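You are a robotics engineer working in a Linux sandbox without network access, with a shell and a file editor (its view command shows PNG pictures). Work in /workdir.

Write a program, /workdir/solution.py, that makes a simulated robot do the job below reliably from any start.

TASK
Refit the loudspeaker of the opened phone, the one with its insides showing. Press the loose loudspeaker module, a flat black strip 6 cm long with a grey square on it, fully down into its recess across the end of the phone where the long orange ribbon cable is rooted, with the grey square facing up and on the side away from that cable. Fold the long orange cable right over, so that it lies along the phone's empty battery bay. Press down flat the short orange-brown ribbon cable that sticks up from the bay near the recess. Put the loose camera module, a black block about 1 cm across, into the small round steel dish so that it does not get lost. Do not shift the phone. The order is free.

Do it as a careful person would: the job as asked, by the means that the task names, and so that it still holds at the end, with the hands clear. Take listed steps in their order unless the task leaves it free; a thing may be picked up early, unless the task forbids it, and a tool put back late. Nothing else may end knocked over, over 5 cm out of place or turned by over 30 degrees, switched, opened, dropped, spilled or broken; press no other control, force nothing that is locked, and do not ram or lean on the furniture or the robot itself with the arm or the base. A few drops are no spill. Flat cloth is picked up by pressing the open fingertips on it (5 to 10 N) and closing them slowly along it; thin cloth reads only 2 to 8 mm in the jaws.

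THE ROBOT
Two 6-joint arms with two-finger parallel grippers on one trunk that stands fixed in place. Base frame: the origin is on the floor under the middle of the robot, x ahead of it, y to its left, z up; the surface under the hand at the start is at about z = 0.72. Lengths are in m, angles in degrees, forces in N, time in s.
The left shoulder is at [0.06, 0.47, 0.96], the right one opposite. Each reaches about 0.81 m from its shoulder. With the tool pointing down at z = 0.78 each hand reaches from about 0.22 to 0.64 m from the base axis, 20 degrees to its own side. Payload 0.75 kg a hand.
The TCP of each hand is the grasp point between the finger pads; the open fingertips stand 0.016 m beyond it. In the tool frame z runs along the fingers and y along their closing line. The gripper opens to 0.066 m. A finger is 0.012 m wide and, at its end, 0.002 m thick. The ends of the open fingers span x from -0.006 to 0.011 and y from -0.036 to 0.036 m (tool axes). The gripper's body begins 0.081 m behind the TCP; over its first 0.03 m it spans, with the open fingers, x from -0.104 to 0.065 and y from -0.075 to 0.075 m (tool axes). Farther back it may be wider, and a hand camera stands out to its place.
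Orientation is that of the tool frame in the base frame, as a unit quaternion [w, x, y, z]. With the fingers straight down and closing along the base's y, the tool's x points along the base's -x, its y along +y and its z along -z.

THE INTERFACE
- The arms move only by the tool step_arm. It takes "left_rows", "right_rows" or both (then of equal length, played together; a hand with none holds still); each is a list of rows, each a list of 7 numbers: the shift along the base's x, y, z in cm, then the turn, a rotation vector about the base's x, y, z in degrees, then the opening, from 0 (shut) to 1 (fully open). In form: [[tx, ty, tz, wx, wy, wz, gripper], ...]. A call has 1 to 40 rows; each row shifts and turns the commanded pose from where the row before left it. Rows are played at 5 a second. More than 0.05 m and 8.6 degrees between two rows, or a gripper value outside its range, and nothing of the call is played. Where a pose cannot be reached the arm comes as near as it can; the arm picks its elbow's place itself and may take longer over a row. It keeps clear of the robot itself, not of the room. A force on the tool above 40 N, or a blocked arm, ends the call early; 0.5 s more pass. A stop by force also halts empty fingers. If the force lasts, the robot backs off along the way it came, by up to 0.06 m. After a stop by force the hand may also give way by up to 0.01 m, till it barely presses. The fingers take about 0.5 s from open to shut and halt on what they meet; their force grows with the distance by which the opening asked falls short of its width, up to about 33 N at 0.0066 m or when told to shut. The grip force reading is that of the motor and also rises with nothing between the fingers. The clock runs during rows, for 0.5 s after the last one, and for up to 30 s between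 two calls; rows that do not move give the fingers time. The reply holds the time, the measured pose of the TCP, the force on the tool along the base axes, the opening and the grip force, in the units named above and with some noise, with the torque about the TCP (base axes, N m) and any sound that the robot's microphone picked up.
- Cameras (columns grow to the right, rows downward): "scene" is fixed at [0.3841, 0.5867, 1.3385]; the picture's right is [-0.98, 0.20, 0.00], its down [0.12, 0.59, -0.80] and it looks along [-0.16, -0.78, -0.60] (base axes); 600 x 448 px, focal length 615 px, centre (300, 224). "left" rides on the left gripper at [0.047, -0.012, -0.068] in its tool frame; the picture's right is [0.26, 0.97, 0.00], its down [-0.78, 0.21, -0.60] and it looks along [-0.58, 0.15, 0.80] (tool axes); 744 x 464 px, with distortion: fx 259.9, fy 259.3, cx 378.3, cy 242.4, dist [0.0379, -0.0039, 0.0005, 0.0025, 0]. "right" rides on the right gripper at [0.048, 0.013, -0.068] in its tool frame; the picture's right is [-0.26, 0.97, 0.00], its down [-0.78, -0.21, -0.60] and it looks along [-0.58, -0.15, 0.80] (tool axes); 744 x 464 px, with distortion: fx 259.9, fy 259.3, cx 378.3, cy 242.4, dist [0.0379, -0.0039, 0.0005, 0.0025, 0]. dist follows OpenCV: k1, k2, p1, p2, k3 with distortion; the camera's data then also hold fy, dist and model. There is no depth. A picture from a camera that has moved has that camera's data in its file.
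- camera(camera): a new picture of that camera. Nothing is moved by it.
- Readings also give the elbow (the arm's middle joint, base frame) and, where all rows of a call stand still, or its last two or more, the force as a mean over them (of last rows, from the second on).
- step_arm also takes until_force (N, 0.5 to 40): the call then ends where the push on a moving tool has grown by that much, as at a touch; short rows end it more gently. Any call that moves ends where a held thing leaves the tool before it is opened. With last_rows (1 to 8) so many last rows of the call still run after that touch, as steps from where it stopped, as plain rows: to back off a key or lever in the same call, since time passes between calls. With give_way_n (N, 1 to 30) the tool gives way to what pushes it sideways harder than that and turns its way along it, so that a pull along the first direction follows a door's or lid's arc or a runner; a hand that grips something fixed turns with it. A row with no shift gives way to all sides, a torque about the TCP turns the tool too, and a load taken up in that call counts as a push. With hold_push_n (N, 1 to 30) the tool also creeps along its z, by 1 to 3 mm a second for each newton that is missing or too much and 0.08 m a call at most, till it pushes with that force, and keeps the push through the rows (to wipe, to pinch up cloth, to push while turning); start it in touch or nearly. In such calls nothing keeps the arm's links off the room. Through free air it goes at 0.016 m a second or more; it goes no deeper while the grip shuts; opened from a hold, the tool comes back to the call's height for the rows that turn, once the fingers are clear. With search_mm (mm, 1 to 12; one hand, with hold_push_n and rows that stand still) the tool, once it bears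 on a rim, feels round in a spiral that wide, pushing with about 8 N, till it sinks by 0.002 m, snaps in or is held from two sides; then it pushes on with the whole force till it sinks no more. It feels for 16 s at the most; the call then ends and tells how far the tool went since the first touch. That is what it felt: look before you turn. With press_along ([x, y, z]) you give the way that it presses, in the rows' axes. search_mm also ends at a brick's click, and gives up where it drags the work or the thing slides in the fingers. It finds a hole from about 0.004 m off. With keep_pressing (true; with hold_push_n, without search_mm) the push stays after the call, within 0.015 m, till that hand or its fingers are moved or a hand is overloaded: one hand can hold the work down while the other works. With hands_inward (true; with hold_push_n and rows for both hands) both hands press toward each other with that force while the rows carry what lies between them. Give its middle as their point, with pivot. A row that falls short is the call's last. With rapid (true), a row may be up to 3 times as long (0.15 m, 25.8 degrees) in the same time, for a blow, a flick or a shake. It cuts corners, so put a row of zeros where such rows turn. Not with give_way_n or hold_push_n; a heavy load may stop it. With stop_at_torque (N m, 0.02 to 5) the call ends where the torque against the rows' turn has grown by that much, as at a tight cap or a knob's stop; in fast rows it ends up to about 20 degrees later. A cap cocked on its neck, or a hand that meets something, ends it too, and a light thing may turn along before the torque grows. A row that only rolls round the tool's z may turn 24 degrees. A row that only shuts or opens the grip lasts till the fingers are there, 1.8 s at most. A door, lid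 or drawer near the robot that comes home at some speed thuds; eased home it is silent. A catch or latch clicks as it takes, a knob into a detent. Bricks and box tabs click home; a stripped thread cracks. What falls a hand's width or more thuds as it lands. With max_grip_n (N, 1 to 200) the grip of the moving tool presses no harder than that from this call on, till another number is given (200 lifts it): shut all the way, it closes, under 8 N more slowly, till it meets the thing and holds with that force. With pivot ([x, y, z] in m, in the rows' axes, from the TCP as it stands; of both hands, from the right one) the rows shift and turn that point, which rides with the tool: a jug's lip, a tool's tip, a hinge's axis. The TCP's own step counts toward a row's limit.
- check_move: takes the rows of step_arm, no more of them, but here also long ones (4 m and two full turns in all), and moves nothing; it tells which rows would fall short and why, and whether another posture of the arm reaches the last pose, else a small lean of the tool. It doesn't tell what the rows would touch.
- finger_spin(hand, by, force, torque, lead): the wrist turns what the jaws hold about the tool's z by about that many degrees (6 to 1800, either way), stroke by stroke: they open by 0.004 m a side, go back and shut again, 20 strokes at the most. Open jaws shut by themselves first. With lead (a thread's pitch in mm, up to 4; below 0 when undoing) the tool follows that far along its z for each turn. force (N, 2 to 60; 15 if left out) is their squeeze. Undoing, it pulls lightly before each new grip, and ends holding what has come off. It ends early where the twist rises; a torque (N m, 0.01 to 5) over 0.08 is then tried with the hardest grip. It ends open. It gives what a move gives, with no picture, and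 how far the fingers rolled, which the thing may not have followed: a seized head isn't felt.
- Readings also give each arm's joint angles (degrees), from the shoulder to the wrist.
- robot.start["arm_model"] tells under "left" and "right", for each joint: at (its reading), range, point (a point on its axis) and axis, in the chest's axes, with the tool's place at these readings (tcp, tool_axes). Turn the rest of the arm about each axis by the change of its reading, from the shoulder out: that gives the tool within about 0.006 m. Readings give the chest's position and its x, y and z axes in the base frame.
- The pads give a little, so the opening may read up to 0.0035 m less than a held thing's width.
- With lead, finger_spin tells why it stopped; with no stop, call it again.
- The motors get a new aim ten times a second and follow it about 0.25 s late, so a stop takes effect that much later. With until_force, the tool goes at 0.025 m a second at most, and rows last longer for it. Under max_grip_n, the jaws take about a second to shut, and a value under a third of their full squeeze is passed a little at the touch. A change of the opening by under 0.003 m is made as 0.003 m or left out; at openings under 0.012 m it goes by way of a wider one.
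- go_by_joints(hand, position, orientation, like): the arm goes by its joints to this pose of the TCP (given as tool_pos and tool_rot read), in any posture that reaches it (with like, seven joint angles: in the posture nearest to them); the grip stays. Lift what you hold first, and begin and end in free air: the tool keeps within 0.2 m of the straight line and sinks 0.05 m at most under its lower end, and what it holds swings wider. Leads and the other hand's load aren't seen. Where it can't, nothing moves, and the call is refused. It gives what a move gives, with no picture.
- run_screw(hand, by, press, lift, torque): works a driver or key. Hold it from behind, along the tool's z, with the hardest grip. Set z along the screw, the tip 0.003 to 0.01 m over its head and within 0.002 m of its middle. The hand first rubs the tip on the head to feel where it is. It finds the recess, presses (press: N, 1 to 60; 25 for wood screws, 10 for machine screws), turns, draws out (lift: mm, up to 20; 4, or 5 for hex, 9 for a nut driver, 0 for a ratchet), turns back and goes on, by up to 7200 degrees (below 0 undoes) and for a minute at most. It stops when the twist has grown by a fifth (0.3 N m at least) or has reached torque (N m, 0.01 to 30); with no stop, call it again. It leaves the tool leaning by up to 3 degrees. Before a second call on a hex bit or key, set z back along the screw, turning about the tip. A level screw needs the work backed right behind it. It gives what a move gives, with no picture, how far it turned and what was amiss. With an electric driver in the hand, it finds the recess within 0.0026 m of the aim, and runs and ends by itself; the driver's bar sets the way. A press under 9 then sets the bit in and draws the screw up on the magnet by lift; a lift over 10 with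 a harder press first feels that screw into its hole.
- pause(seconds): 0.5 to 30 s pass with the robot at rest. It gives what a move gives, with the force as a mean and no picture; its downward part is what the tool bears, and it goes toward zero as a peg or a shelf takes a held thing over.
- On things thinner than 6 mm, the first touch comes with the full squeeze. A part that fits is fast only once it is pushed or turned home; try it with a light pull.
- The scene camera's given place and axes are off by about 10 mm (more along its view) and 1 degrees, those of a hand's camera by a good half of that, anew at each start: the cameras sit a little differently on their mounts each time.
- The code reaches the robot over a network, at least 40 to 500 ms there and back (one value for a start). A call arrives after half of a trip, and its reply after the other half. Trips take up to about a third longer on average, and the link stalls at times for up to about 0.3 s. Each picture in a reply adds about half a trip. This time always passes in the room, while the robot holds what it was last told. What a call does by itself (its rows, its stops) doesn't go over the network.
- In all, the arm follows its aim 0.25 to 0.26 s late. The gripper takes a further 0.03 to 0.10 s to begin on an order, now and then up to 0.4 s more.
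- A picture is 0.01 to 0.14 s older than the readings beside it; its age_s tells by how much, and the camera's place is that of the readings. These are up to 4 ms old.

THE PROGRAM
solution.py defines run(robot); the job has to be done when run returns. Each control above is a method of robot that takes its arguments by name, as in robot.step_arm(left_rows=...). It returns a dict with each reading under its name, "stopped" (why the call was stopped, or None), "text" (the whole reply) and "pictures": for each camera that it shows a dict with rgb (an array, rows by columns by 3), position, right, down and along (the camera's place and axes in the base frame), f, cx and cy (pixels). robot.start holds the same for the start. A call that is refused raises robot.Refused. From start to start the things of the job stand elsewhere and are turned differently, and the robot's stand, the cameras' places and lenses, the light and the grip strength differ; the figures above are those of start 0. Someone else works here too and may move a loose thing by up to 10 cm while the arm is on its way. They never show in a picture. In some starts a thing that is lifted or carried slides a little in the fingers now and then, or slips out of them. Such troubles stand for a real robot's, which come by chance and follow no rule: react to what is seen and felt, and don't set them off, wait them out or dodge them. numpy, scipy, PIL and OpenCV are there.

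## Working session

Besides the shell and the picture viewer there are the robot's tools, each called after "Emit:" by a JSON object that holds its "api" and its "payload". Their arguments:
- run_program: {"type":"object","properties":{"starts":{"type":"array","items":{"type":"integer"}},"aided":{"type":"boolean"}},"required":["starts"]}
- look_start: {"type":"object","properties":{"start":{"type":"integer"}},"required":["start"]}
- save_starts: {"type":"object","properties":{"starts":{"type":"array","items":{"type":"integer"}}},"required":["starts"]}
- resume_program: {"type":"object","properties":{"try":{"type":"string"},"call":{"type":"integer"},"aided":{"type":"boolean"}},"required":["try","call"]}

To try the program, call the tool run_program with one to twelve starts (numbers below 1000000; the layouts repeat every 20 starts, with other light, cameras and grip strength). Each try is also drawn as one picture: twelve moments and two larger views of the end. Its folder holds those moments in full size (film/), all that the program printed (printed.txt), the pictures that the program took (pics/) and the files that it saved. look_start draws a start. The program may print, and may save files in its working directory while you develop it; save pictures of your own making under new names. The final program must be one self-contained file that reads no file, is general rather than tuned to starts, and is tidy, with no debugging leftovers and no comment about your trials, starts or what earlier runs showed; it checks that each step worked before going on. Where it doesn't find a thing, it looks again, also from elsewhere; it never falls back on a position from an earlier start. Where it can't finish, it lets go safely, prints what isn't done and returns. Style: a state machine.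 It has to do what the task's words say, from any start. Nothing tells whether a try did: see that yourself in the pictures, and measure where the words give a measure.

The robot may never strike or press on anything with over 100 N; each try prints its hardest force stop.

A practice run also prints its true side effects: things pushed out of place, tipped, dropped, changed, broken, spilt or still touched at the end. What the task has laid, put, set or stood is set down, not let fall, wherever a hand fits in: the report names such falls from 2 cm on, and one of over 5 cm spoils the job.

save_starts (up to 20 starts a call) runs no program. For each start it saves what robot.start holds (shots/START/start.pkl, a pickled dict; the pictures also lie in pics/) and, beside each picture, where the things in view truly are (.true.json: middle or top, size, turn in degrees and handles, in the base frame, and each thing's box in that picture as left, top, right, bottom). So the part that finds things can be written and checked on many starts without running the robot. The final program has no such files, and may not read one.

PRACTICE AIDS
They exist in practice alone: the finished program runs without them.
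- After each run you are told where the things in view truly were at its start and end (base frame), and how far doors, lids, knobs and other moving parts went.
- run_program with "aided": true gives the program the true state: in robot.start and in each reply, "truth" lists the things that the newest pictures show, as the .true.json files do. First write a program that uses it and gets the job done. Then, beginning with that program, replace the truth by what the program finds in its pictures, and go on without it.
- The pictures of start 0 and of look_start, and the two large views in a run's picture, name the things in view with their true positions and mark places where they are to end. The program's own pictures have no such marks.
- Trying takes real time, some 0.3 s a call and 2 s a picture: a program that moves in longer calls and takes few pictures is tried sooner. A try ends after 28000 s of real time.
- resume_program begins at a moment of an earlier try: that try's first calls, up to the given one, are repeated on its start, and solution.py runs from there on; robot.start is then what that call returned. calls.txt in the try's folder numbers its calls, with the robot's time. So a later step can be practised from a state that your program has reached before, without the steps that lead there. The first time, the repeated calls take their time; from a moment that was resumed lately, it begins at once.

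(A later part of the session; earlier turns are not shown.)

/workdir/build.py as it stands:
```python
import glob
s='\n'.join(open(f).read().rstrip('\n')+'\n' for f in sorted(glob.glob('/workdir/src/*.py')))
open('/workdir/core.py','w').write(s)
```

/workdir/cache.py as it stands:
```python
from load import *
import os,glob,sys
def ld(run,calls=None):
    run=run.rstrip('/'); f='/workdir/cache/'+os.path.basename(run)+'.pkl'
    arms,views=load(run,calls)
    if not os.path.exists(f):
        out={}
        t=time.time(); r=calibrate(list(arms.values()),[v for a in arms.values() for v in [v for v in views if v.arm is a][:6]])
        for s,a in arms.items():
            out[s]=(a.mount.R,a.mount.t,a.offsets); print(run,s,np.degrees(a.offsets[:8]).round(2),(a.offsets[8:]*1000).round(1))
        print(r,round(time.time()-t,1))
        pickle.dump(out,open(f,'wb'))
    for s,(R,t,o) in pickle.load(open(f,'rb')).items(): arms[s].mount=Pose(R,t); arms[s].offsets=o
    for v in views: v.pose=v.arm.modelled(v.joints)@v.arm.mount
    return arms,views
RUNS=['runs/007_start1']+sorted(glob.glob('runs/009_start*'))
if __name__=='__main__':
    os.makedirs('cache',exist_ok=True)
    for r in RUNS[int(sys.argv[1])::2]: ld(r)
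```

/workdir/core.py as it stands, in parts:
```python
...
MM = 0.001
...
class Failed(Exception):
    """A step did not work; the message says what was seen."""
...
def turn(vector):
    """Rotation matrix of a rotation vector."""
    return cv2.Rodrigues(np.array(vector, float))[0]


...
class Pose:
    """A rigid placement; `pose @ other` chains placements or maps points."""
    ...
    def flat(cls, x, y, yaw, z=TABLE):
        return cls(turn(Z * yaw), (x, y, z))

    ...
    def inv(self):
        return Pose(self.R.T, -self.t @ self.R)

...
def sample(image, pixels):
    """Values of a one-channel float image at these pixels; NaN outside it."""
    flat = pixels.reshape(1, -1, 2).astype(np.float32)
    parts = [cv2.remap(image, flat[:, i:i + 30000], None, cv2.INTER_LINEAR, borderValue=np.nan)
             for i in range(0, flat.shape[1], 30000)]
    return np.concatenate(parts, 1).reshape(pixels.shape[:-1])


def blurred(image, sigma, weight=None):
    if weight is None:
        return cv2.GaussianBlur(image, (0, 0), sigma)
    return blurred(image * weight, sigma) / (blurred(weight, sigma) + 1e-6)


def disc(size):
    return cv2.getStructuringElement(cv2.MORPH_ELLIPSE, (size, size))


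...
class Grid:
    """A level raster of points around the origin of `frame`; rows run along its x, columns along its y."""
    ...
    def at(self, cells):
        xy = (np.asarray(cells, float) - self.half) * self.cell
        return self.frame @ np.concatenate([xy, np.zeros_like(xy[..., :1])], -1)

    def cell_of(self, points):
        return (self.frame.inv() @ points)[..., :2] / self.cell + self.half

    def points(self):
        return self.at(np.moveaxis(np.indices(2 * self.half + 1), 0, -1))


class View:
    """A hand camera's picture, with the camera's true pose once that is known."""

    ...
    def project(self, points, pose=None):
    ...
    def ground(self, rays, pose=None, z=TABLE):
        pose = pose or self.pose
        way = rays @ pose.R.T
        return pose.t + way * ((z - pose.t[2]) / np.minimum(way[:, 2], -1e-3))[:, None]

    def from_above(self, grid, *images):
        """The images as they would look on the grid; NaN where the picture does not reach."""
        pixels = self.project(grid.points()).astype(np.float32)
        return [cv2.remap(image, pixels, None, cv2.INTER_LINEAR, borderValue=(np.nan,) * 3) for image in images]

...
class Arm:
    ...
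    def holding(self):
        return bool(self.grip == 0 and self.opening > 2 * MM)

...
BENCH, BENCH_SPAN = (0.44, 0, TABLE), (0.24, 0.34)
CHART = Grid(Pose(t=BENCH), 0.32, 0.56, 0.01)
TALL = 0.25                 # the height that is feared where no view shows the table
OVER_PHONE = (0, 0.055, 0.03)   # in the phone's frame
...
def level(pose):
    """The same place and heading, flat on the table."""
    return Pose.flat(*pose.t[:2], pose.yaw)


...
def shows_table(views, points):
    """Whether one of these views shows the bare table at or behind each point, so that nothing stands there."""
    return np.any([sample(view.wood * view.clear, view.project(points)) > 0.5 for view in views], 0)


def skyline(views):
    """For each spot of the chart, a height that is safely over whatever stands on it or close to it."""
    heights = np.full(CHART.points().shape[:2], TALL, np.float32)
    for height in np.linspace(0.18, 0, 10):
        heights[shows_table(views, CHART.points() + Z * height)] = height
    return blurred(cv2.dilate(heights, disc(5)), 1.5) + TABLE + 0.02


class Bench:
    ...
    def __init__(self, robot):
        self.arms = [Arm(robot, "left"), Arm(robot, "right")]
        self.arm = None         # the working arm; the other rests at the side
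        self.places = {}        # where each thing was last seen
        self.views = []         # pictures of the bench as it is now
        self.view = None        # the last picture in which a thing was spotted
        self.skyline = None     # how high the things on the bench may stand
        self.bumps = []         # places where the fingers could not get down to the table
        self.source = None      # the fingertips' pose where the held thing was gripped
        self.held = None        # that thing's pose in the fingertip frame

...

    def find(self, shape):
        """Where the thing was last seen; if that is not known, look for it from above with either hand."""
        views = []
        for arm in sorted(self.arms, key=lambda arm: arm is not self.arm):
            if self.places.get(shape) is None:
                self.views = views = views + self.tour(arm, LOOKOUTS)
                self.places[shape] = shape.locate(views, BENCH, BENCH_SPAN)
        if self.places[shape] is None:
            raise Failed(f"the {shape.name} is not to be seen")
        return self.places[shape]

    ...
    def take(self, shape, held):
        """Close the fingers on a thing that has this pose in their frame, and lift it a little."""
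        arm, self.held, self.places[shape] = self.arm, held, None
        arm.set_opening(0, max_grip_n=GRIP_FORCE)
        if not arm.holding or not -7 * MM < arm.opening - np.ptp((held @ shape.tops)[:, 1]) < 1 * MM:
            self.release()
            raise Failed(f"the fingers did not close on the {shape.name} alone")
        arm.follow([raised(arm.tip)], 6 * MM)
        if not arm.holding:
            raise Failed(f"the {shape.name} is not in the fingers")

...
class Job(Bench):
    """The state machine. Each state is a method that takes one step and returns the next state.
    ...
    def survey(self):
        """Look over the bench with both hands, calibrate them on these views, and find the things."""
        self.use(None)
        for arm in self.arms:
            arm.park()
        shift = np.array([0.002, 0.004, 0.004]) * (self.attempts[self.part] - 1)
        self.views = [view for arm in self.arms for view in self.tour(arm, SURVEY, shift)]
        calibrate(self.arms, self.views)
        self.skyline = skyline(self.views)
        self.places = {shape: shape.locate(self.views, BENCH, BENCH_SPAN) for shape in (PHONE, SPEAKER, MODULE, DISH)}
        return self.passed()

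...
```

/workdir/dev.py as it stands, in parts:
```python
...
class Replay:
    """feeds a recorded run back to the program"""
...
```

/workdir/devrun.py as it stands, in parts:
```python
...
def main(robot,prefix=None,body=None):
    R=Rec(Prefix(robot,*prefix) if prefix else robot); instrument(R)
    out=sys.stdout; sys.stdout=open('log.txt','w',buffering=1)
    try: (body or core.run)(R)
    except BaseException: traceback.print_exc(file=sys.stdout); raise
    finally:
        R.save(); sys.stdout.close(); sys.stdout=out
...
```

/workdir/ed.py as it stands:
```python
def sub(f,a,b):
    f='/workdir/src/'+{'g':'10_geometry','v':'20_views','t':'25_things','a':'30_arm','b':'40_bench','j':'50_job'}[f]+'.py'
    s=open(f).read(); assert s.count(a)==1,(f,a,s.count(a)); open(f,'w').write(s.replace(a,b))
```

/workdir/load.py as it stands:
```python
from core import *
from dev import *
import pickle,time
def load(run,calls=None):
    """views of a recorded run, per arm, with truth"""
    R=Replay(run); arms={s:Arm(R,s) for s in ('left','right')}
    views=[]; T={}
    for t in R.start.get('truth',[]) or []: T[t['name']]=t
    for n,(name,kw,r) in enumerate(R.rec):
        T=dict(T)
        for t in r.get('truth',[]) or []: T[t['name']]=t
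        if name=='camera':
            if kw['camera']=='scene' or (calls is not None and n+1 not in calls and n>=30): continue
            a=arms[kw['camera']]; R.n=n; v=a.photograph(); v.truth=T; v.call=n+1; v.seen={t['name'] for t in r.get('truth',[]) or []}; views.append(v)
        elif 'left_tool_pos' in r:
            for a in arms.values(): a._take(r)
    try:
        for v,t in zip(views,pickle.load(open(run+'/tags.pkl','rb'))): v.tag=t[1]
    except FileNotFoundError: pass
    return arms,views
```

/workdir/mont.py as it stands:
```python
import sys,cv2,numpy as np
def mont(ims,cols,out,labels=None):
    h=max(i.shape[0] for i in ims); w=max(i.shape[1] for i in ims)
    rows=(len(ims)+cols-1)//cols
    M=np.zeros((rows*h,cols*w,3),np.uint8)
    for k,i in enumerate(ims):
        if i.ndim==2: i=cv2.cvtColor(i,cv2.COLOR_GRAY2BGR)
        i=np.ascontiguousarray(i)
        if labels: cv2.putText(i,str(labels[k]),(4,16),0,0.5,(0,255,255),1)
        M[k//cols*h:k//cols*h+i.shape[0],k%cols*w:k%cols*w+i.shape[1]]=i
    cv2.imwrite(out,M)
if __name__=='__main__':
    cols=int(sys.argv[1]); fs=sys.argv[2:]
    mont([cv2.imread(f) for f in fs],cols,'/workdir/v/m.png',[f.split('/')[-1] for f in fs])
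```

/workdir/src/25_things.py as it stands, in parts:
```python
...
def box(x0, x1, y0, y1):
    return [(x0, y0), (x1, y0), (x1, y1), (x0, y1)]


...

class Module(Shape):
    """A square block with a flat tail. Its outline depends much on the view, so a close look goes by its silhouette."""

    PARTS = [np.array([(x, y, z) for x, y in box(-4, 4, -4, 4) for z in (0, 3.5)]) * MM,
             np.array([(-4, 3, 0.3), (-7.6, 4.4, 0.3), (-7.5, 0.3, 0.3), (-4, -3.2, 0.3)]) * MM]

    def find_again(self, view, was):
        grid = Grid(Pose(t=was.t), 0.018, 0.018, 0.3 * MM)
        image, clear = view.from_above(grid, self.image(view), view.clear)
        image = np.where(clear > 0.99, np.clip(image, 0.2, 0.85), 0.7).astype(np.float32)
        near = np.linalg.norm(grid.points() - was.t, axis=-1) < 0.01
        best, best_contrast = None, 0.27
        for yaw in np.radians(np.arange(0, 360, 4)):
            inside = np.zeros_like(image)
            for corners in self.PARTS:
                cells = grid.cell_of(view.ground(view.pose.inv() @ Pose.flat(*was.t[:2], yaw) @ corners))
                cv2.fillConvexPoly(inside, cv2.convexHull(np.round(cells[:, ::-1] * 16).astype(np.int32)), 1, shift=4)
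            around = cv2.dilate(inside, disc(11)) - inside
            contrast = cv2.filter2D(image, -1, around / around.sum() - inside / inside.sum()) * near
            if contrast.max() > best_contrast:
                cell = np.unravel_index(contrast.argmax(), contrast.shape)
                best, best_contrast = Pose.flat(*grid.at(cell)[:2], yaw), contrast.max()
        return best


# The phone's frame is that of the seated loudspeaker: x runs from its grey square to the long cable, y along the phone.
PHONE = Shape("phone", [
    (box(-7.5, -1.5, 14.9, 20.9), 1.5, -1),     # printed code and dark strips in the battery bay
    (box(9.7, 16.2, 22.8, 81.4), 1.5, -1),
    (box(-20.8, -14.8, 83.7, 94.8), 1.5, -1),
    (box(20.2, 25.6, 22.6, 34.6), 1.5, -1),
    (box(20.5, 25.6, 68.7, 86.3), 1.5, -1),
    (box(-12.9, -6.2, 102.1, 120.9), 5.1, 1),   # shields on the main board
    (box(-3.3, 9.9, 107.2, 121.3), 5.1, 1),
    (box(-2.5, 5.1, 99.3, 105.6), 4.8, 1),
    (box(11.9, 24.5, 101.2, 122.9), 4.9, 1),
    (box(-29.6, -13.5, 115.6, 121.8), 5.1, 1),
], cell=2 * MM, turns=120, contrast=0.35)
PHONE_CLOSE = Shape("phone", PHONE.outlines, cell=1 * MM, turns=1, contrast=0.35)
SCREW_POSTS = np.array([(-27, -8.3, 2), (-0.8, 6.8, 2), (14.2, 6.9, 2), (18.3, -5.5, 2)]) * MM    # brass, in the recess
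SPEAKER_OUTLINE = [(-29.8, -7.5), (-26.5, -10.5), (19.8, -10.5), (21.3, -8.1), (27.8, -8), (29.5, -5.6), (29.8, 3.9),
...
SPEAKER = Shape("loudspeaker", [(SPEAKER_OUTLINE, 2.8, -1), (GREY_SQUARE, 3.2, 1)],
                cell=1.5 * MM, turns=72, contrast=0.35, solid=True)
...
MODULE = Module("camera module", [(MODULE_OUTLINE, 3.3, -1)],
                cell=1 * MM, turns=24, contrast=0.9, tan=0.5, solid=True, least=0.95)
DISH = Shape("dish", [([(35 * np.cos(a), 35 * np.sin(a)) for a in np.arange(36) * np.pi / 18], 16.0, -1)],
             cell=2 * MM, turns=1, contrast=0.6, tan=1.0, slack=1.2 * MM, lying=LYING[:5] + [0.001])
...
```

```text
truly, at the start (base frame, m): old loudspeaker module middle [0.437, 0.05, 0.722], turned -90.0 degrees; phone speaker seat top [0.292, -0.028, 0.722], turned -92.0 degrees; wide orange flat cable middle [0.325, -0.025, 0.742], turned to 60.0 degrees (shut 0.0, open 180.0); short brown flat cable middle [0.271, -0.002, 0.738], turned to 52.0 degrees (shut 0.0, open 100.0); front camera module middle [0.471, -0.079, 0.722], turned 130.0 degrees; steel screw dish middle [0.556, -0.092, 0.728], turned -10.0 degrees; wide cable plug middle [0.339, -0.061, 0.791], turned to -11.0 degrees (shut -25.0, open 1.0); blue flux box middle [0.461, 0.244, 0.75], turned -46.0 degrees; swivel cap middle [0.385, 0.158, 0.728], turned to 0.0 degrees (shut 0.0, open 360.0); precision screwdriver middle [0.339, 0.194, 0.726], turned -37.0 degrees; old phone battery pull tab middle [0.386, -0.144, 0.722], turned to -9.0 degrees (shut -9.0, open 180.0); solder paste box middle [0.428, 0.263, 0.738], turned -115.0 degrees; sim eject pin middle [0.367, 0.206, 0.72], turned -90.0 degrees; navy tin lid middle [0.399, 0.283, 0.736], turned -90.0 degrees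; white pry card middle [0.419, 0.163, 0.72], turned -90.0 degrees; old phone battery middle [0.358, -0.116, 0.722], turned -136.0 degrees
truly, at the end (base frame, m): old loudspeaker module middle [0.293, -0.029, 0.724], turned -92.0 degrees; phone speaker seat top [0.292, -0.028, 0.722], turned -92.0 degrees; wide orange flat cable middle [0.321, 0.001, 0.727], turned to 180.0 degrees (shut 0.0, open 180.0); short brown flat cable middle [0.271, 0.006, 0.723], turned to -0.0 degrees (shut 0.0, open 100.0); front camera module middle [0.555, -0.094, 0.726], turned 122.0 degrees; steel screw dish middle [0.556, -0.092, 0.728], turned -10.0 degrees; screen cleaner spray trigger middle [0.409, 0.475, 0.9], turned to -0.0 degrees (shut 0.0, open 20.0); small parts cabinet middle [0.495, -0.42, 0.798], turned 90.0 degrees; screen cleaner spray middle [0.44, 0.475, 0.832], turned 0.0 degrees; stickers box middle [0.473, 0.342, 0.754], turned -45.0 degrees; amber heat tape roll middle [0.433, 0.308, 0.74], turned -90.0 degrees; wipes box middle [0.502, 0.305, 0.761], turned -47.0 degrees; clear parts tub middle [0.46, 0.298, 0.75], turned -46.0 degrees; old blue toothbrush middle [0.297, 0.304, 0.727], turned -90.0 degrees; ribbed pry tool middle [0.301, 0.235, 0.724], turned 171.0 degrees; alcohol pump dish middle [0.55, 0.465, 0.805], slid to -0.0 (shut 0.0, open 0.004)
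truly, parts that move: wide orange flat cable turns from 0 (shut) to 180 (open) degrees: 60 at the start, 60 to 180 on the way, 180 at the end; short brown flat cable turns from 0 (shut) to 100 (open) degrees: 52 at the start, -0 to 52 on the way, -0 at the end; wide cable plug turns from -25 (shut) to 1 (open) degrees: -11 at the start, -11 to -3.3 on the way, -3.3 at the end; swivel cap turns from 0 (shut) to 360 (open) degrees: 0 at the start, 0 to 0 on the way, 0 at the end; old phone battery pull tab turns from -9 (shut) to 180 (open) degrees: -9 at the start, -9 to -9 on the way, -9 at the end; screen cleaner spray trigger turns from 0 (shut) to 20 (open) degrees: -0 at the start, -0 to -0 on the way, -0 at the end; fine tweezer leaf turns from 0 (shut) to 8 (open) degrees: 8.2 at the start, 8.2 to 8.2 on the way, 8.2 at the end; wide cable middle turns from -25 (shut) to 1 (open) degrees: -7.1 at the start, -7.1 to 1 on the way, 1 at the end

start 94: the program ran to its end; ended at 647 s after 273 calls; force stops 0; side effects: none; picture: runs/045_start94/film.png
truly, at the start (base frame, m): old loudspeaker module middle [0.437, -0.05, 0.722], turned -90.0 degrees; phone speaker seat top [0.292, -0.128, 0.722], turned -92.0 degrees; wide orange flat cable middle [0.325, -0.125, 0.742], turned to 60.0 degrees (shut 0.0, open 180.0); front camera module middle [0.47, 0.001, 0.722], turned 80.0 degrees; steel screw dish middle [0.54, -0.061, 0.728], turned 108.0 degrees; blue flux box middle [0.461, 0.144, 0.75], turned -46.0 degrees; wide cable plug middle [0.339, -0.161, 0.791], turned to -11.0 degrees (shut -25.0, open 1.0); solder paste box middle [0.428, 0.163, 0.738], turned -115.0 degrees; navy tin lid middle [0.399, 0.183, 0.736], turned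 -90.0 degrees; swivel cap middle [0.385, 0.058, 0.728], turned to 0.0 degrees (shut 0.0, open 360.0); precision screwdriver middle [0.339, 0.094, 0.726], turned -37.0 degrees; sim eject pin middle [0.367, 0.106, 0.72], turned -90.0 degrees; wipes box middle [0.502, 0.205, 0.761], turned -47.0 degrees; navy tip cleaner tin middle [0.399, 0.183, 0.73], turned -90.0 degrees; white pry card middle [0.419, 0.063, 0.72], turned -90.0 degrees; clear parts tub middle [0.46, 0.198, 0.75], turned -46.0 degrees
truly, at the end (base frame, m): old loudspeaker module middle [0.293, -0.127, 0.724], turned -91.0 degrees; phone speaker seat top [0.292, -0.127, 0.722], turned -91.0 degrees; wide orange flat cable middle [0.322, -0.098, 0.727], turned to 180.0 degrees (shut 0.0, open 180.0); short brown flat cable middle [0.272, -0.093, 0.723], turned to -0.0 degrees (shut 0.0, open 100.0); front camera module middle [0.561, 0.033, 0.726], turned 61.0 degrees; steel screw dish middle [0.559, 0.037, 0.728], turned 107.0 degrees; stickers box middle [0.473, 0.242, 0.754], turned -45.0 degrees; old phone battery pull tab middle [0.386, -0.244, 0.722], turned to -9.0 degrees (shut -9.0, open 180.0); old phone battery middle [0.358, -0.216, 0.722], turned -136.0 degrees; amber heat tape roll middle [0.433, 0.208, 0.74], turned -90.0 degrees; wipes box middle [0.502, 0.205, 0.761], turned -47.0 degrees; navy tin lid middle [0.399, 0.183, 0.736], turned -90.0 degrees; small parts cabinet middle [0.495, -0.52, 0.798], turned 90.0 degrees; blue solder wick spool middle [0.474, 0.242, 0.73], turned -90.0 degrees; clear parts tub middle [0.46, 0.198, 0.75], turned -46.0 degrees; old blue toothbrush middle [0.297, 0.204, 0.727], turned -90.0 degrees
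truly, parts that move: wide orange flat cable turns from 0 (shut) to 180 (open) degrees: 60 at the start, 60 to 180 on the way, 180 at the end; wide cable plug turns from -25 (shut) to 1 (open) degrees: -11 at the start, -11 to -3.3 on the way, -3.3 at the end; swivel cap turns from 0 (shut) to 360 (open) degrees: 0 at the start, 0 to 0 on the way, 0 at the end; screen cleaner spray trigger turns from 0 (shut) to 20 (open) degrees: -0 at the start, -0 to -0 on the way, -0 at the end; wide cable middle turns from -25 (shut) to 1 (open) degrees: -7.1 at the start, -7.1 to 1 on the way, 1 at the end; alcohol pump dish slides from 0 (shut) to 4 (open) mm: -0 at the start, -0 to -0 on the way, -0 at the end; old phone battery pull tab turns from -9 (shut) to 180 (open) degrees: -9 at the start, -9 to -9 on the way, -9 at the end; old phone battery lead turns from -10 (shut) to 170 (open) degrees: -0.1 at the start, -0.1 to -0.1 on the way, -0.1 at the end

start 95: the program ran to its end; ended at 404 s after 206 calls; force stops 0; side effects: none; picture: runs/045_start95/film.png
truly, at the start (base frame, m): old loudspeaker module middle [0.487, 0.05, 0.722], turned -90.0 degrees; phone speaker seat top [0.342, -0.028, 0.722], turned -92.0 degrees; wide orange flat cable middle [0.375, -0.025, 0.742], turned to 60.0 degrees (shut 0.0, open 180.0); short brown flat cable middle [0.321, -0.002, 0.738], turned to 52.0 degrees (shut 0.0, open 100.0); front camera module middle [0.544, 0.063, 0.722], turned 142.0 degrees; steel screw dish middle [0.57, -0.016, 0.728], turned -16.0 degrees; wide cable plug middle [0.389, -0.062, 0.791], turned to -11.0 degrees (shut -25.0, open 1.0); precision screwdriver middle [0.389, 0.194, 0.726], turned -37.0 degrees; swivel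 cap middle [0.435, 0.158, 0.728], turned to 0.0 degrees (shut 0.0, open 360.0); wide cable middle middle [0.382, -0.042, 0.768], turned to -7.1 degrees (shut -25.0, open 1.0); fine tweezer leaf middle [0.335, 0.168, 0.724], turned to 8.2 degrees (shut 0.0, open 8.0); fine tweezers middle [0.343, 0.175, 0.724], turned 1.0 degrees; perforated tweezer leaf middle [0.341, 0.207, 0.726], turned to 1.7 degrees (shut 0.0, open 2.0); sim eject pin middle [0.417, 0.206, 0.72], turned -90.0 degrees; perforated tweezers middle [0.333, 0.212, 0.723], turned 147.0 degrees; ribbed pry tool middle [0.351, 0.235, 0.724], turned 171.0 degrees
truly, at the end (base frame, m): old loudspeaker module middle [0.342, -0.028, 0.724], turned -92.0 degrees; phone speaker seat top [0.342, -0.028, 0.722], turned -92.0 degrees; wide orange flat cable middle [0.371, 0.001, 0.727], turned to 180.0 degrees (shut 0.0, open 180.0); short brown flat cable middle [0.321, 0.006, 0.723], turned to -0.0 degrees (shut 0.0, open 100.0); front camera module middle [0.57, -0.018, 0.726], turned 149.0 degrees; steel screw dish middle [0.571, -0.017, 0.728], turned -15.0 degrees; ports drawer middle [0.549, -0.333, 0.839], slid to 0.0 (shut 0.0, open 0.105); old blue toothbrush middle [0.347, 0.304, 0.727], turned -90.0 degrees; brackets drawer middle [0.549, -0.333, 0.788], slid to 0.0 (shut 0.0, open 0.105); small parts cabinet middle [0.545, -0.42, 0.798], turned 90.0 degrees; navy tin lid middle [0.449, 0.283, 0.736], turned -90.0 degrees; amber heat tape roll middle [0.483, 0.308, 0.74], turned -90.0 degrees; ribbed pry tool middle [0.351, 0.235, 0.724], turned 171.0 degrees; solder paste box middle [0.478, 0.263, 0.738], turned -115.0 degrees; stickers box middle [0.523, 0.342, 0.754], turned -45.0 degrees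; black pry card middle [0.439, 0.283, 0.72], turned -90.0 degrees
truly, parts that move: wide orange flat cable turns from 0 (shut) to 180 (open) degrees: 60 at the start, 60 to 180 on the way, 180 at the end; short brown flat cable turns from 0 (shut) to 100 (open) degrees: 52 at the start, -0 to 52 on the way, -0 at the end; wide cable plug turns from -25 (shut) to 1 (open) degrees: -11 at the start, -11 to -3.3 on the way, -3.3 at the end; swivel cap turns from 0 (shut) to 360 (open) degrees: 0 at the start, 0 to 0 on the way, 0 at the end; wide cable middle turns from -25 (shut) to 1 (open) degrees: -7.1 at the start, -7.1 to 1 on the way, 1 at the end; fine tweezer leaf turns from 0 (shut) to 8 (open) degrees: 8.2 at the start, 8.2 to 8.2 on the way, 8.2 at the end; perforated tweezer leaf turns from 0 (shut) to 2 (open) degrees: 1.7 at the start, 1.7 to 1.7 on the way, 1.7 at the end; screen cleaner spray trigger turns from 0 (shut) to 20 (open) degrees: -0 at the start, -0 to -0 on the way, -0 at the end
```

```bash
cd /workdir; python3 sm.py 045 | grep -E "^045|!" | sed -E 's/l:[-0-9]+\/[0-9.]+ //g; s/s:[-0-9]+\/[0-9.]+ //g; s/ \[[^]]*\]//g' | cut -c1-150 | uniq -c | cut -c5-; grep -n -E "mod=|picked|touch|plan" runs/045_start92/log.txt | sed -n 12,34p | cut -c1-140
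```

```text
  1 045_start84 raise_long lay_long lay_short pickM dropM dish:83 pickS insertS inspectS  pressS inspectS  dish:82 inspectS  DONE
  1 045_start85 raise_long lay_long lay_short pickM dropM dish:92 pickS insertS inspectS  pressS inspectS  dish:90 inspectS  DONE
  1 045_start86 raise_long lay_long lay_short pickM 
  1     !pick_module: the camera module is not where it was
  1 045_start87 raise_long lay_long lay_short pickM 
  1     !pick_module: the camera module has been moved
  1 045_start88 raise_long lay_long lay_short pickM dropM dish:92 pickS insertS inspectS  pressS inspectS  dish:97 inspectS  DONE
  1 045_start89 raise_long lay_long lay_short pickM dropM dish:92 pickS insertS inspectS  pressS inspectS  dish:92 inspectS  DONE
  1 045_start90 raise_long lay_long lay_short pickM 
  1     !pick_module: the camera module has been moved
  1 045_start91 raise_long lay_long lay_short pickM dropM dish:88 pickS insertS inspectS  pressS inspectS  dish:83 inspectS  DONE
  1 045_start92 raise_long lay_long lay_short pickM dropM 
  1     !drop_module: the left arm did not get there: stopped in row 10 (left hand): the held thing left the tool; the commanded pose is now the measured 
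 11     !check_module: the camera module is not to be seen
  1     !Not done: putting the camera module into the dish
  1 045_start93 raise_long lay_long lay_short pickM 
  1     !pick_module: the camera module has been moved
  1 045_start94 raise_long lay_long lay_short pickM dropM 
  1     !drop_module: the dish is not where it was
  1     !pick_module: the left arm did not get there: stopped in row 4 (left hand): the held thing left the tool; the commanded pose is now the measured o
  1 045_start95 raise_long lay_long lay_short pickM dropM dish:109 pickS insertS inspectS  pressS inspectS  dish:106 inspectS  DONE
38:[66]   plan ('left', [(-2, 5)])
41:[68]   plan ('left', [(178, 5), (178, 5)])
46:[77]   touch [ 0.3  1.2 -0.8] [ 1.1 -4.6  8.3]
48:[79]   plan ('left', [(178, 5)])
50:[81]   plan ('left', [(-2, 5)])
58:[83]   plan ('left', [(-172, -5), (120, -35)])
61:[90]   touch [ 0.7 -0.2  2.7] [ 3.8 -5.4 10.6]
62:   [call 91 truth] spk=(0.438, 0.097, 0.723, -89.0, 2) mod=(0.406, 0.08, 0.722, 8.0, 0)
63:   [call 92 truth] spk=(0.438, 0.097, 0.722, -89.0, 0) mod=(0.405, 0.081, 0.741, 8.0, 0)
64:[92]   picked 6.9
66:[92]   plan ('left', [(120, -35)])
68:   [call 93 truth] mod=(0.434, 0.0, 0.726, -42.0, 90)
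72:[97]   plan ('right', [(0, 5)])
76:[102]   plan ('right', [(180, 5)])
85:[126]   plan ('right', [(0, 5)])
89:[131]   plan ('right', [(180, 5)])
98:[155]   plan ('right', [(0, 5)])
102:[160]   plan ('right', [(180, 5)])
111:[184]   plan ('right', [(0, 5)])
115:[189]   plan ('right', [(180, 5)])
124:[213]   plan ('right', [(0, 5)])
128:[218]   plan ('right', [(180, 5)])
137:[242]   plan ('right', [(0, 5)])
```

```bash
cd /workdir && sed -n 66,84p runs/045_start92/log.txt | cut -c1-150; cat > t65.py <<'E'
from cache import *
from mont import mont
arms,views=ld('runs/045_start92',range(93,125))
ims=[];labs=[]
for v in views[12:]:
    p=v.project(np.array([.434-.002,0,.724])); 
    if 20<p[0]<724 and 20<p[1]<444:
        c=cv2.getRectSubPix(v.rgb,(50,50),tuple(map(float,p)))
        ims.append(cv2.resize(c[...,::-1].astype(np.uint8),None,fx=3.6,fy=3.6,interpolation=cv2.INTER_CUBIC)); labs.append(v.call)
mont(ims,5,'v/m.png',labs)
E
python3 t65.py
```

```text
[92]   plan ('left', [(120, -35)])
   [call 93 step_arm] stopped in row 10 (left hand): the held thing left the tool; the commanded pose is now the measured one ['stopped in row 10 (lef
   [call 93 truth] mod=(0.434, 0.0, 0.726, -42.0, 90)
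drop_module: the left arm did not get there: stopped in row 10 (left hand): the held thing left the tool; the commanded pose is now the measured one
[93] == recover t=259
[97] == check_module t=270
[97]   plan ('right', [(0, 5)])
[100]   spot dish [464.3 -79.  721.3] 0.0
[102]   spot dish [464.8 -79.5 720.6] 0.0
[102]   dark spot 0
[102]   plan ('right', [(180, 5)])
[105]   spot dish [463.  -78.1 721.2] 0.0
[107]   spot dish [462.5 -78.  720.3] 0.0
[107]   dark spot 0
[115]   locate camera module 3 None
[123]   locate camera module 6 None
check_module: the camera module is not to be seen
[123] == recover t=344
[126] == check_module t=357
runs/045_start92 left [-0.19  0.17 -0.3   1.71  0.23 -1.53 -0.34  0.07] [ 0.8  0.4 -0.8 -0.2 -0.3 -0.9]
runs/045_start92 right [ 0.01 -0.65  0.39 -1.25  0.34 -2.13  0.05  0.44] [-0.8 -0.4 -0.2  1.2  0.6  0.6]
None 16.1
```

View /workdir/v/m.png

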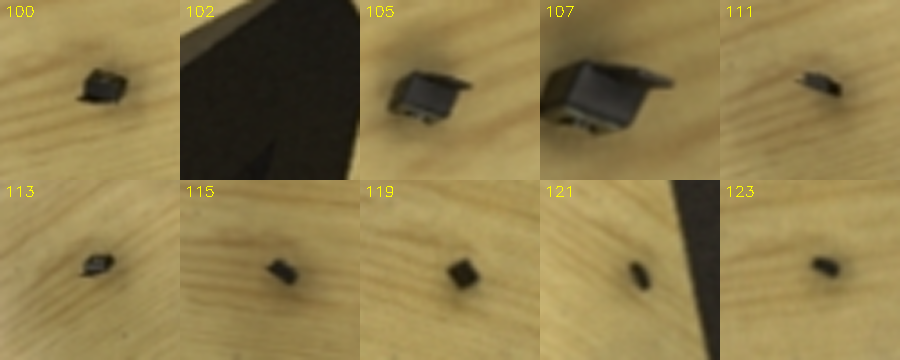

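```bash
cd /workdir && ls cache | wc -l && python3 - <<'E'
s=open('src/25_things.py').read()
a=s.index('class Module(Shape):'); b=s.index("# The phone's frame is that")
new='''class Module(Shape):
    """A square block with a flat tail. It may lie flat or stand on edge, so it is found by its silhouette."""

    FLAT = [np.array([(x, y, z) for x, y in box(-4, 4, -4, 4) for z in (0, 3.5)]) * MM,
            np.array([(-4, 3, 0.3), (-7.6, 4.4, 0.3), (-7.5, 0.3, 0.3), (-4, -3.2, 0.3)]) * MM]
    ON_EDGE = [np.array([(x, y, z) for x, y in box(-1.8, 1.8, -4, 4) for z in (0, 8)]) * MM]

    def shade(self, view, grid):
        """The image on the grid, and where the view tells it."""
        image, clear = view.from_above(grid, self.image(view), view.clear)
        return np.where(clear > 0.99, np.clip(image, 0.2, 0.85), 0.7).astype(np.float32), clear > 0.99

    def match(self, views, centre, cell, turns):
        """The pose near this point whose silhouettes stand out best in these views, and their contrast."""
        grid = Grid(Pose(t=centre), 0.018, 0.018, cell)
        near = np.linalg.norm(grid.points() - centre, axis=-1) < 0.01
        images, best = [self.shade(view, grid)[0] for view in views], (None, 0)
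        for parts, likely in ((self.FLAT, 1), (self.ON_EDGE, 0.9)):
            for yaw in np.arange(turns) * 2 * np.pi / turns:
                contrast = 0
                for view, image in zip(views, images):
                    inside = np.zeros_like(image)
                    for corners in parts:
                        cells = grid.cell_of(view.ground(view.pose.inv() @ Pose.flat(*centre[:2], yaw) @ corners))
                        outline = cv2.convexHull(np.round(cells[:, ::-1] * 16).astype(np.int32))
                        cv2.fillConvexPoly(inside, outline, 1, shift=4)
                    around = cv2.dilate(inside, disc(2 * round(1.5 * MM / cell) + 1)) - inside
                    contrast += cv2.filter2D(image, -1, around / around.sum() - inside / inside.sum()) * near
                contrast *= likely / len(views)
                if contrast.max() > best[1]:
                    place = grid.at(np.unravel_index(contrast.argmax(), contrast.shape))
                    best = Pose.flat(*place[:2], yaw), contrast.max()
        return best

    def candidates(self, views, centre, span):
        """The middles of the small spots that are darkest against nearly all that lies around them."""
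        grid = Grid(Pose(t=centre + Z * self.height), *span, self.cell)
        total, weight = 0, 1e-3
        for view in views:
            image, clear = self.shade(view, grid)
            detail = clear * view.detail(grid.points())
            total, weight = total + image * detail, weight + detail
        image = blurred((total + 0.7e-3) / weight, 1.5 * MM / self.cell)
        ring = [np.round(turn(Z * k * np.pi / 8)[0, :2] * 9 * MM / self.cell).astype(int) for k in range(16)]
        depth = np.percentile([np.roll(image, step, (0, 1)) for step in ring], 25, axis=0) - image
        peaks = np.argwhere((depth == cv2.dilate(depth, disc(15))) & (depth > 0.1))
        self.depths = sorted(depth[tuple(peaks.T)])[::-1]
        return grid.at(peaks[np.argsort(-depth[tuple(peaks.T)])[:4]]) - Z * self.height

    def locate(self, views, centre, span):
        found = []
        for spot in self.candidates(views, np.array(centre), span):
            seeing = [view for view in views if sample(view.clear, view.project(spot)) > 0.99]
            if seeing:
                found.append(self.match(sorted(seeing, key=lambda view: -view.detail(spot))[:3], spot, 0.5 * MM, 30))
        self.found = found
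        pose, contrast = max(found, key=lambda match: match[1], default=(None, 0))
        return pose if contrast > 0.3 else None

    def find_again(self, view, was):
        pose, contrast = self.match([view], was.t, 0.3 * MM, 90)
        return pose if contrast > 0.27 else None


'''
open('src/25_things.py','w').write(s[:a]+new+s[b:])
E
python3 build.py; cat > t66.py <<'E'
from cache import *
import sys
out=[]
def test(tag,views,true):
    t=time.time(); p=MODULE.locate(views,BENCH,BENCH_SPAN); t=time.time()-t
    rows=[(np.linalg.norm(q.t[:2]-true[:2]),c,d,q) for (q,c),d in zip(MODULE.found,MODULE.depths) if q is not None]
    good=[r for r in rows if r[0]<.012]; bad=[r for r in rows if r[0]>=.012]
    out.append((tag,max([r[1] for r in good],default=0),max([r[2] for r in good],default=0),max([r[1] for r in bad],default=0),max([r[2] for r in bad],default=0),t,bad and (max(bad,key=lambda r:r[1])[3].t-seat).round(2)[:2].tolist()))
for f in sorted(glob.glob('cache/*.pkl'))[int(sys.argv[1])::2]:
    run='runs/'+f[6:-4]
    try: arms,views=ld(run,[])
    except Exception as e: continue
    T=views[-1].truth
    if 'front camera module' not in T or len(views)<12: continue
    seat=np.array(T['phone speaker seat']['top']); true=np.array(T['front camera module']['centre'])
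    test(run[5:],views[:12],true)
    test(run[5:]+'L',[views[k] for k in (0,1,2)],true)
pickle.dump(out,open('v/o%s.pkl'%sys.argv[1],'wb'))
E
(python3 t66.py 0 > v/a.txt 2>&1 & python3 t66.py 1 > v/b.txt 2>&1; wait); tail -3 v/a.txt v/b.txt; cat > t67.py <<'E'
import pickle,numpy as np
o=pickle.load(open('v/o0.pkl','rb'))+pickle.load(open('v/o1.pkl','rb'))
for name,sel in (('survey',[r for r in o if r[0][-1]!='L']),('3 views',[r for r in o if r[0][-1]=='L'])):
    a=np.array([r[1:6] for r in sel]); print(name,len(a)); print(np.percentile(a,[0,5,50,95,100],axis=0).T.round(2))
    for r in sorted(sel,key=lambda r:r[1]-r[3])[:4]: print(r[0],np.round(r[1:5],2),r[6])
E
python3 t67.py
```

```text
56
survey 43
[[0.25 0.3  0.4  0.45 0.46]
 [0.44 0.47 0.56 0.61 0.61]
 [0.12 0.13 0.19 0.28 0.31]
 [0.31 0.32 0.47 0.55 0.58]
 [0.89 0.99 1.2  1.36 1.39]]
023_start43 [0.31 0.52 0.31 0.44] [-0.14, -0.15]
023_start42 [0.29 0.47 0.24 0.32] [0.12, 0.09]
022_start42 [0.3  0.47 0.25 0.32] [0.12, 0.09]
042_start62 [0.32 0.44 0.27 0.33] [0.12, 0.09]
3 views 43
[[0.2  0.23 0.39 0.45 0.46]
 [0.31 0.42 0.58 0.62 0.62]
 [0.13 0.13 0.19 0.28 0.3 ]
 [0.3  0.32 0.43 0.53 0.58]
 [0.51 0.53 0.64 0.76 0.8 ]]
042_start62L [0.2  0.31 0.21 0.3 ] [0.24, -0.18]
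021_start33L [0.31 0.6  0.27 0.38] [-0.0, 0.33]
023_start42L [0.23 0.42 0.17 0.32] [-0.2, 0.25]
022_start42L [0.23 0.42 0.16 0.3 ] [-0.2, 0.25]tail: option used in invalid context -- 3
```

```bash
cd /workdir && cat > t68.py <<'E'
from cache import *
arms,views=ld('runs/045_start92',range(93,230))
V={v.call:v for v in views}
calls=[c for c in V if c>93]
print(calls)
seat=np.array([.292,.022,0])
for cs in ([111,113,115],[119,121,123],[111,113,115,119,121,123],[140,142,144],[148,150,152],[105],[107],[100]):
    vs=[V[c] for c in cs if c in V]
    if not vs: continue
    p=MODULE.locate(vs,BENCH,BENCH_SPAN)
    print(cs,[((q.t*1000).round().astype(int)[:2].tolist(),round(np.degrees(q.yaw)),round(float(c),2),round(float(d),2)) for (q,c),d in zip(MODULE.found,MODULE.depths) if q])
for c in (100,105,107):
    q,k=MODULE.match([V[c]],np.array([.432,-.002,.72]),.3*MM,90); print(c,q.t.round(4),np.degrees(q.yaw),k)
E
python3 t68.py
```

```text
[100, 102, 105, 107, 111, 113, 115, 119, 121, 123, 129, 131, 134, 136, 140, 142, 144, 148, 150, 152, 158, 160, 163, 165, 169, 171, 173, 177, 179, 181, 187, 189, 192, 194, 198, 200, 202, 206, 208, 210, 216, 218, 221, 223, 227, 229]
[111, 113, 115] [([432, -4], 156, 0.23, 0.4), ([270, 262], 144, 0.22, 0.31), ([520, -156], 60, 0.17, 0.31), ([380, -18], 36, 0.15, 0.29)]
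[119, 121, 123] [([432, -5], 144, 0.28, 0.49), ([202, -304], -144, 0.24, 0.47), ([513, -156], 144, 0.15, 0.37), ([604, -349], -72, 0.18, 0.34)]
[111, 113, 115, 119, 121, 123] [([202, -304], -144, 0.24, 0.47), ([432, -5], 156, 0.24, 0.44), ([604, -349], -72, 0.18, 0.36), ([513, -155], 180, 0.16, 0.33)]
[140, 142, 144] [([432, -5], 156, 0.23, 0.41), ([520, -157], 60, 0.17, 0.31), ([380, -18], 36, 0.15, 0.29), ([268, 263], 144, 0.2, 0.28)]
[148, 150, 152] [([432, -5], 144, 0.28, 0.49), ([196, -309], -144, 0.24, 0.46), ([514, -156], 144, 0.15, 0.37), ([604, -349], 156, 0.19, 0.33)]
[105] [([432, -4], 156, 0.31, 0.53), ([394, -318], -96, 0.25, 0.38), ([514, -156], -24, 0.18, 0.34), ([395, -99], 156, 0.24, 0.29)]
[107] [([432, -4], 156, 0.33, 0.52), ([492, -336], 12, 0.25, 0.4), ([636, -14], 96, 0.2, 0.21), ([531, -109], 24, 0.21, 0.2)]
[100] [([432, -3], -48, 0.33, 0.54), ([380, -18], 36, 0.19, 0.37), ([326, 71], 48, 0.18, 0.29), ([305, 85], -72, 0.2, 0.27)]
100 [ 0.4311 -0.0029  0.72  ] -56.00000000000004 0.33740687
105 [ 0.4317 -0.0035  0.72  ] 151.99999999999997 0.31611574
107 [ 0.4314 -0.0038  0.72  ] 151.99999999999997 0.33557793
```

```bash
cd /workdir && python3 - <<'E'
from ed import sub
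s=open('src/25_things.py').read()
a=s.index('class Module(Shape):'); b=s.index("# The phone's frame is that")
new='''class Module(Shape):
    """A square block with a flat tail. Its outline depends much on the view, so a close look goes by its silhouette."""

    FLAT = [np.array([(x, y, z) for x, y in box(-4, 4, -4, 4) for z in (0, 3.5)]) * MM,
            np.array([(-4, 3, 0.3), (-7.6, 4.4, 0.3), (-7.5, 0.3, 0.3), (-4, -3.2, 0.3)]) * MM]
    ON_EDGE = [np.array([(x, y, z) for x, y in box(-1.8, 1.8, -4, 4) for z in (0, 8)]) * MM]

    def shade(self, view, grid):
        """The image on the grid, with a middling value where the view does not tell it, and where it does."""
        image, clear = view.from_above(grid, self.image(view), view.clear)
        return np.where(clear > 0.99, np.clip(image, 0.2, 0.85), 0.7).astype(np.float32), clear > 0.99

    def find_again(self, view, was):
        grid = Grid(Pose(t=was.t), 0.018, 0.018, 0.3 * MM)
        image, _ = self.shade(view, grid)
        near = np.linalg.norm(grid.points() - was.t, axis=-1) < 0.01
        best, best_contrast = None, 0.25
        for (parts, likely), yaw in itertools.product([(self.FLAT, 1), (self.ON_EDGE, 0.9)],
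                                                      np.radians(np.arange(0, 360, 4))):
            inside = np.zeros_like(image)
            for corners in parts:
                cells = grid.cell_of(view.ground(view.pose.inv() @ Pose.flat(*was.t[:2], yaw) @ corners))
                cv2.fillConvexPoly(inside, cv2.convexHull(np.round(cells[:, ::-1] * 16).astype(np.int32)), 1, shift=4)
            around = cv2.dilate(inside, disc(11)) - inside
            contrast = cv2.filter2D(image, -1, around / around.sum() - inside / inside.sum()) * near * likely
            if contrast.max() > best_contrast:
                best, best_contrast = Pose.flat(*grid.peak(contrast)[:2], yaw), contrast.max()
        return best

    def spots(self, views, grid):
        """By how much each point of the grid is darker than most of a small ring around it."""
        images, clear = np.moveaxis([self.shade(view, grid) for view in views], 1, 0)
        weights = clear * [view.detail(grid.points()) for view in views] + 1e-4
        image = blurred(np.average(images, 0, weights), 1.5 * MM / grid.cell)
        ring = [np.round(turn(Z * k * np.pi / 8)[0, :2] * 9 * MM / grid.cell).astype(int) for k in range(16)]
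        return np.percentile([np.roll(image, step, (0, 1)) for step in ring], 25, axis=0) - image


'''
open('src/25_things.py','w').write(s[:a]+new+s[b:])
sub('v','''        return self.at(np.moveaxis(np.indices(2 * self.half + 1), 0, -1))
''','''        return self.at(np.moveaxis(np.indices(2 * self.half + 1), 0, -1))

    def peak(self, values):
        return self.at(np.unravel_index(values.argmax(), values.shape))
''')
sub('b','''CHART = Grid(Pose(t=BENCH), 0.32, 0.56, 0.01)
''','''CHART = Grid(Pose(t=BENCH), 0.32, 0.56, 0.01)                # for how tall things are
SPOTS = Grid(Pose(t=BENCH + Z * 3 * MM), *BENCH_SPAN, 1 * MM)   # for small things on the table
''')
sub('b','''        self.bumps = []         #''','''        self.old_spots = None   # the dark spots that are not the camera module
        self.bumps = []         #''')
sub('b','''    def find(self, shape):''','''    def take_stock(self):
        """Note from the present views where the things are, and what else there is on the bench."""
        self.places = {shape: shape.locate(self.views, BENCH, BENCH_SPAN) for shape in (PHONE, SPEAKER, MODULE, DISH)}
        self.skyline = skyline(self.views)
        spots = np.where(shows_table(self.views, SPOTS.points()), MODULE.spots(self.views, SPOTS), 1)
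        self.old_spots = cv2.dilate(spots, disc(7))
        if self.places[MODULE]:
            self.old_spots[np.linalg.norm(SPOTS.points() - self.places[MODULE].t, axis=-1) < 0.014] = 0

    def new_spot(self):
        """The place of a small dark thing that has come to lie on the bare table, or None."""
        darker = MODULE.spots(self.views, SPOTS) - self.old_spots
        return level(Pose(t=SPOTS.peak(darker))) if darker.max() > 0.25 else None

    def find(self, shape):''')
sub('b','''        if self.places[shape] is None:
            raise Failed(f"the {shape.name} is not to be seen")''','''        if self.places[shape] is None and shape is MODULE:
            self.places[shape] = self.new_spot()
        if self.places[shape] is None:
            raise Failed(f"the {shape.name} is not to be seen")''')
sub('j','''        self.skyline = skyline(self.views)
        self.places = {shape: shape.locate(self.views, BENCH, BENCH_SPAN) for shape in (PHONE, SPEAKER, MODULE, DISH)}
''','''        self.take_stock()
''')
sub('b','''not -7 * MM < arm.opening - np.ptp((held @ shape.tops)[:, 1]) < 1 * MM''','''not -10 * MM < arm.opening - np.ptp((held @ shape.tops)[:, 1]) < 3 * MM''')
sub('a','''self.opening > 2 * MM)''','''self.opening > 1.5 * MM)''')
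E
python3 build.py; cat > t68.py <<'E'
from cache import *
arms,views=ld('runs/045_start92',range(93,230))
V={v.call:v for v in views}
J=Job(Replay('runs/045_start92')); J.views=views[:12]; t=time.time(); J.take_stock(); print(time.time()-t)
for cs in ([111,113,115],[119,121,123],[111,113,115,119,121,123],[140,142,144,148,150,152],[198,200,202,206,208,210]):
    J.views=[V[c] for c in cs]; t=time.time()
    d=MODULE.spots(J.views,SPOTS)-J.old_spots; o=[]
    for k in range(4):
        p=SPOTS.peak(d); o.append(((p*1000).round().astype(int)[:2].tolist(),round(float(d.max()),2))); d[np.linalg.norm(SPOTS.points()-p,axis=-1)<.015]=0
    print(cs,o,J.new_spot().t,round(time.time()-t,1))
for c in (100,105,107):
    q=MODULE.find_again(V[c],Pose.flat(.432,-.004,0)); print(c,q.t.round(4),np.degrees(q.yaw))
E
python3 t68.py; ls t5[0-9].py t4[7-9].py; grep -l find_again t*.py
```

```text
5.973053693771362
[111, 113, 115] [([220, 340], 0.61), ([680, -319], 0.57), ([680, -290], 0.57), ([680, -334], 0.56)] [0.22 0.34 0.72] 0.5
[119, 121, 123] [([220, 340], 0.61), ([680, -319], 0.57), ([680, -334], 0.56), ([235, 338], 0.54)] [0.22 0.34 0.72] 0.4
[111, 113, 115, 119, 121, 123] [([220, 340], 0.61), ([680, -319], 0.57), ([680, -334], 0.56), ([235, 338], 0.54)] [0.22 0.34 0.72] 0.7
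[140, 142, 144, 148, 150, 152] [([220, 340], 0.61), ([680, -319], 0.57), ([680, -334], 0.56), ([235, 338], 0.54)] [0.22 0.34 0.72] 0.7
[198, 200, 202, 206, 208, 210] [([220, 340], 0.61), ([680, -319], 0.57), ([680, -334], 0.56), ([235, 338], 0.54)] [0.22 0.34 0.72] 0.7
100 [ 0.4311 -0.0028  0.72  ] -55.99999999999999
105 [ 0.4317 -0.0034  0.72  ] 152.0
107 [ 0.4314 -0.0037  0.72  ] 152.0
t47.py
t48.py
t49.py
t50.py
t51.py
t52.py
t53.py
t54.py
t55.py
t56.py
t57.py
t58.py
t59.py
t51.py
t55.py
t68.py
```

```bash
cd /workdir && python3 - <<'E'
from ed import sub
sub('b','''        self.old_spots = cv2.dilate(spots, disc(7))''','''        self.old_spots = cv2.dilate(np.maximum(spots, 0), disc(7))''')
E
python3 build.py; python3 t68.py; cat t55.py
```

```text
5.438901662826538
[111, 113, 115] [([431, -5], 0.4), ([410, 89], 0.2), ([292, 225], 0.12), ([576, -272], 0.1)] [ 0.431 -0.005  0.72 ] 0.4
[119, 121, 123] [([432, -5], 0.49), ([602, -339], 0.27), ([410, 90], 0.22), ([310, 210], 0.13)] [ 0.432 -0.005  0.72 ] 0.4
[111, 113, 115, 119, 121, 123] [([432, -5], 0.44), ([602, -339], 0.29), ([410, 90], 0.21), ([639, -339], 0.11)] [ 0.432 -0.005  0.72 ] 0.6
[140, 142, 144, 148, 150, 152] [([432, -5], 0.45), ([601, -338], 0.28), ([410, 89], 0.2), ([647, -338], 0.11)] [ 0.432 -0.005  0.72 ] 0.6
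[198, 200, 202, 206, 208, 210] [([432, -5], 0.44), ([602, -338], 0.31), ([410, 90], 0.21), ([640, -338], 0.11)] [ 0.432 -0.005  0.72 ] 0.6
100 [ 0.4311 -0.0028  0.72  ] -55.99999999999999
105 [ 0.4317 -0.0034  0.72  ] 152.0
107 [ 0.4314 -0.0037  0.72  ] 152.0
from t49 import *
import core
rng=np.random.default_rng(0); n=fp=0; ok=0
for run,v,ref,t,t0,e in D:
    c=np.array(t['centre'])-t0['centre']; c[2]=0
    was=level(ref).moved(c)
    if t['centre'][2]<0.7225 and sample(v.clear,v.project(was.t[None]))[0]>0.99:
        p=MODULE.find_again(v,was.moved(np.r_[rng.normal(0,2*MM,2),0]))
        if p is None or apart(p,was)>2.2*MM or abs(wrapped(p.yaw-np.radians(t['yaw'])))>0.16: print(run,v.call,t['centre'],t.get('tilt'),p and (r1(p.t-was.t),np.degrees(wrapped(p.yaw-np.radians(t['yaw']))).round()))
        else: ok+=1
    for _ in range(4):
        d=rng.uniform(-0.07,0.07,2)
        if np.hypot(*d)<0.022: continue
        n+=1; p=MODULE.find_again(v,level(ref).moved(c+np.r_[d,0]))
        if p: fp+=1; print('   FP',run,v.call,r1(p.t))
print(ok,n,fp)
```

```bash
cd /workdir && python3 - <<'E'
from ed import sub
sub('b','if darker.max() > 0.25 else','if darker.max() > 0.28 else')
E
python3 build.py; timeout 560 python3 t55.py 2>&1 | tail -22 | cut -c1-150
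```

```text
   FP 022_start40 85 [452.6  45.6 720. ]
   FP 022_start47 102 [381.1  75.  720. ]
   FP 040_start45 121 [460.7  44.1 720. ]
   FP 041_start57 144 [407.4  50.9 720. ]
106 432 4
```

```bash
cd /workdir && python3 - <<'E'
from ed import sub
sub('t','best, best_contrast = None, 0.25','best, best_contrast = None, 0.27')
E
python3 build.py; cat > solution.py <<'E'
import sys; sys.path.insert(0,'/workdir')
import devrun
def run(robot):
    devrun.main(robot,prefix=('045_start92',93))
E
```

```text
(no output)
```

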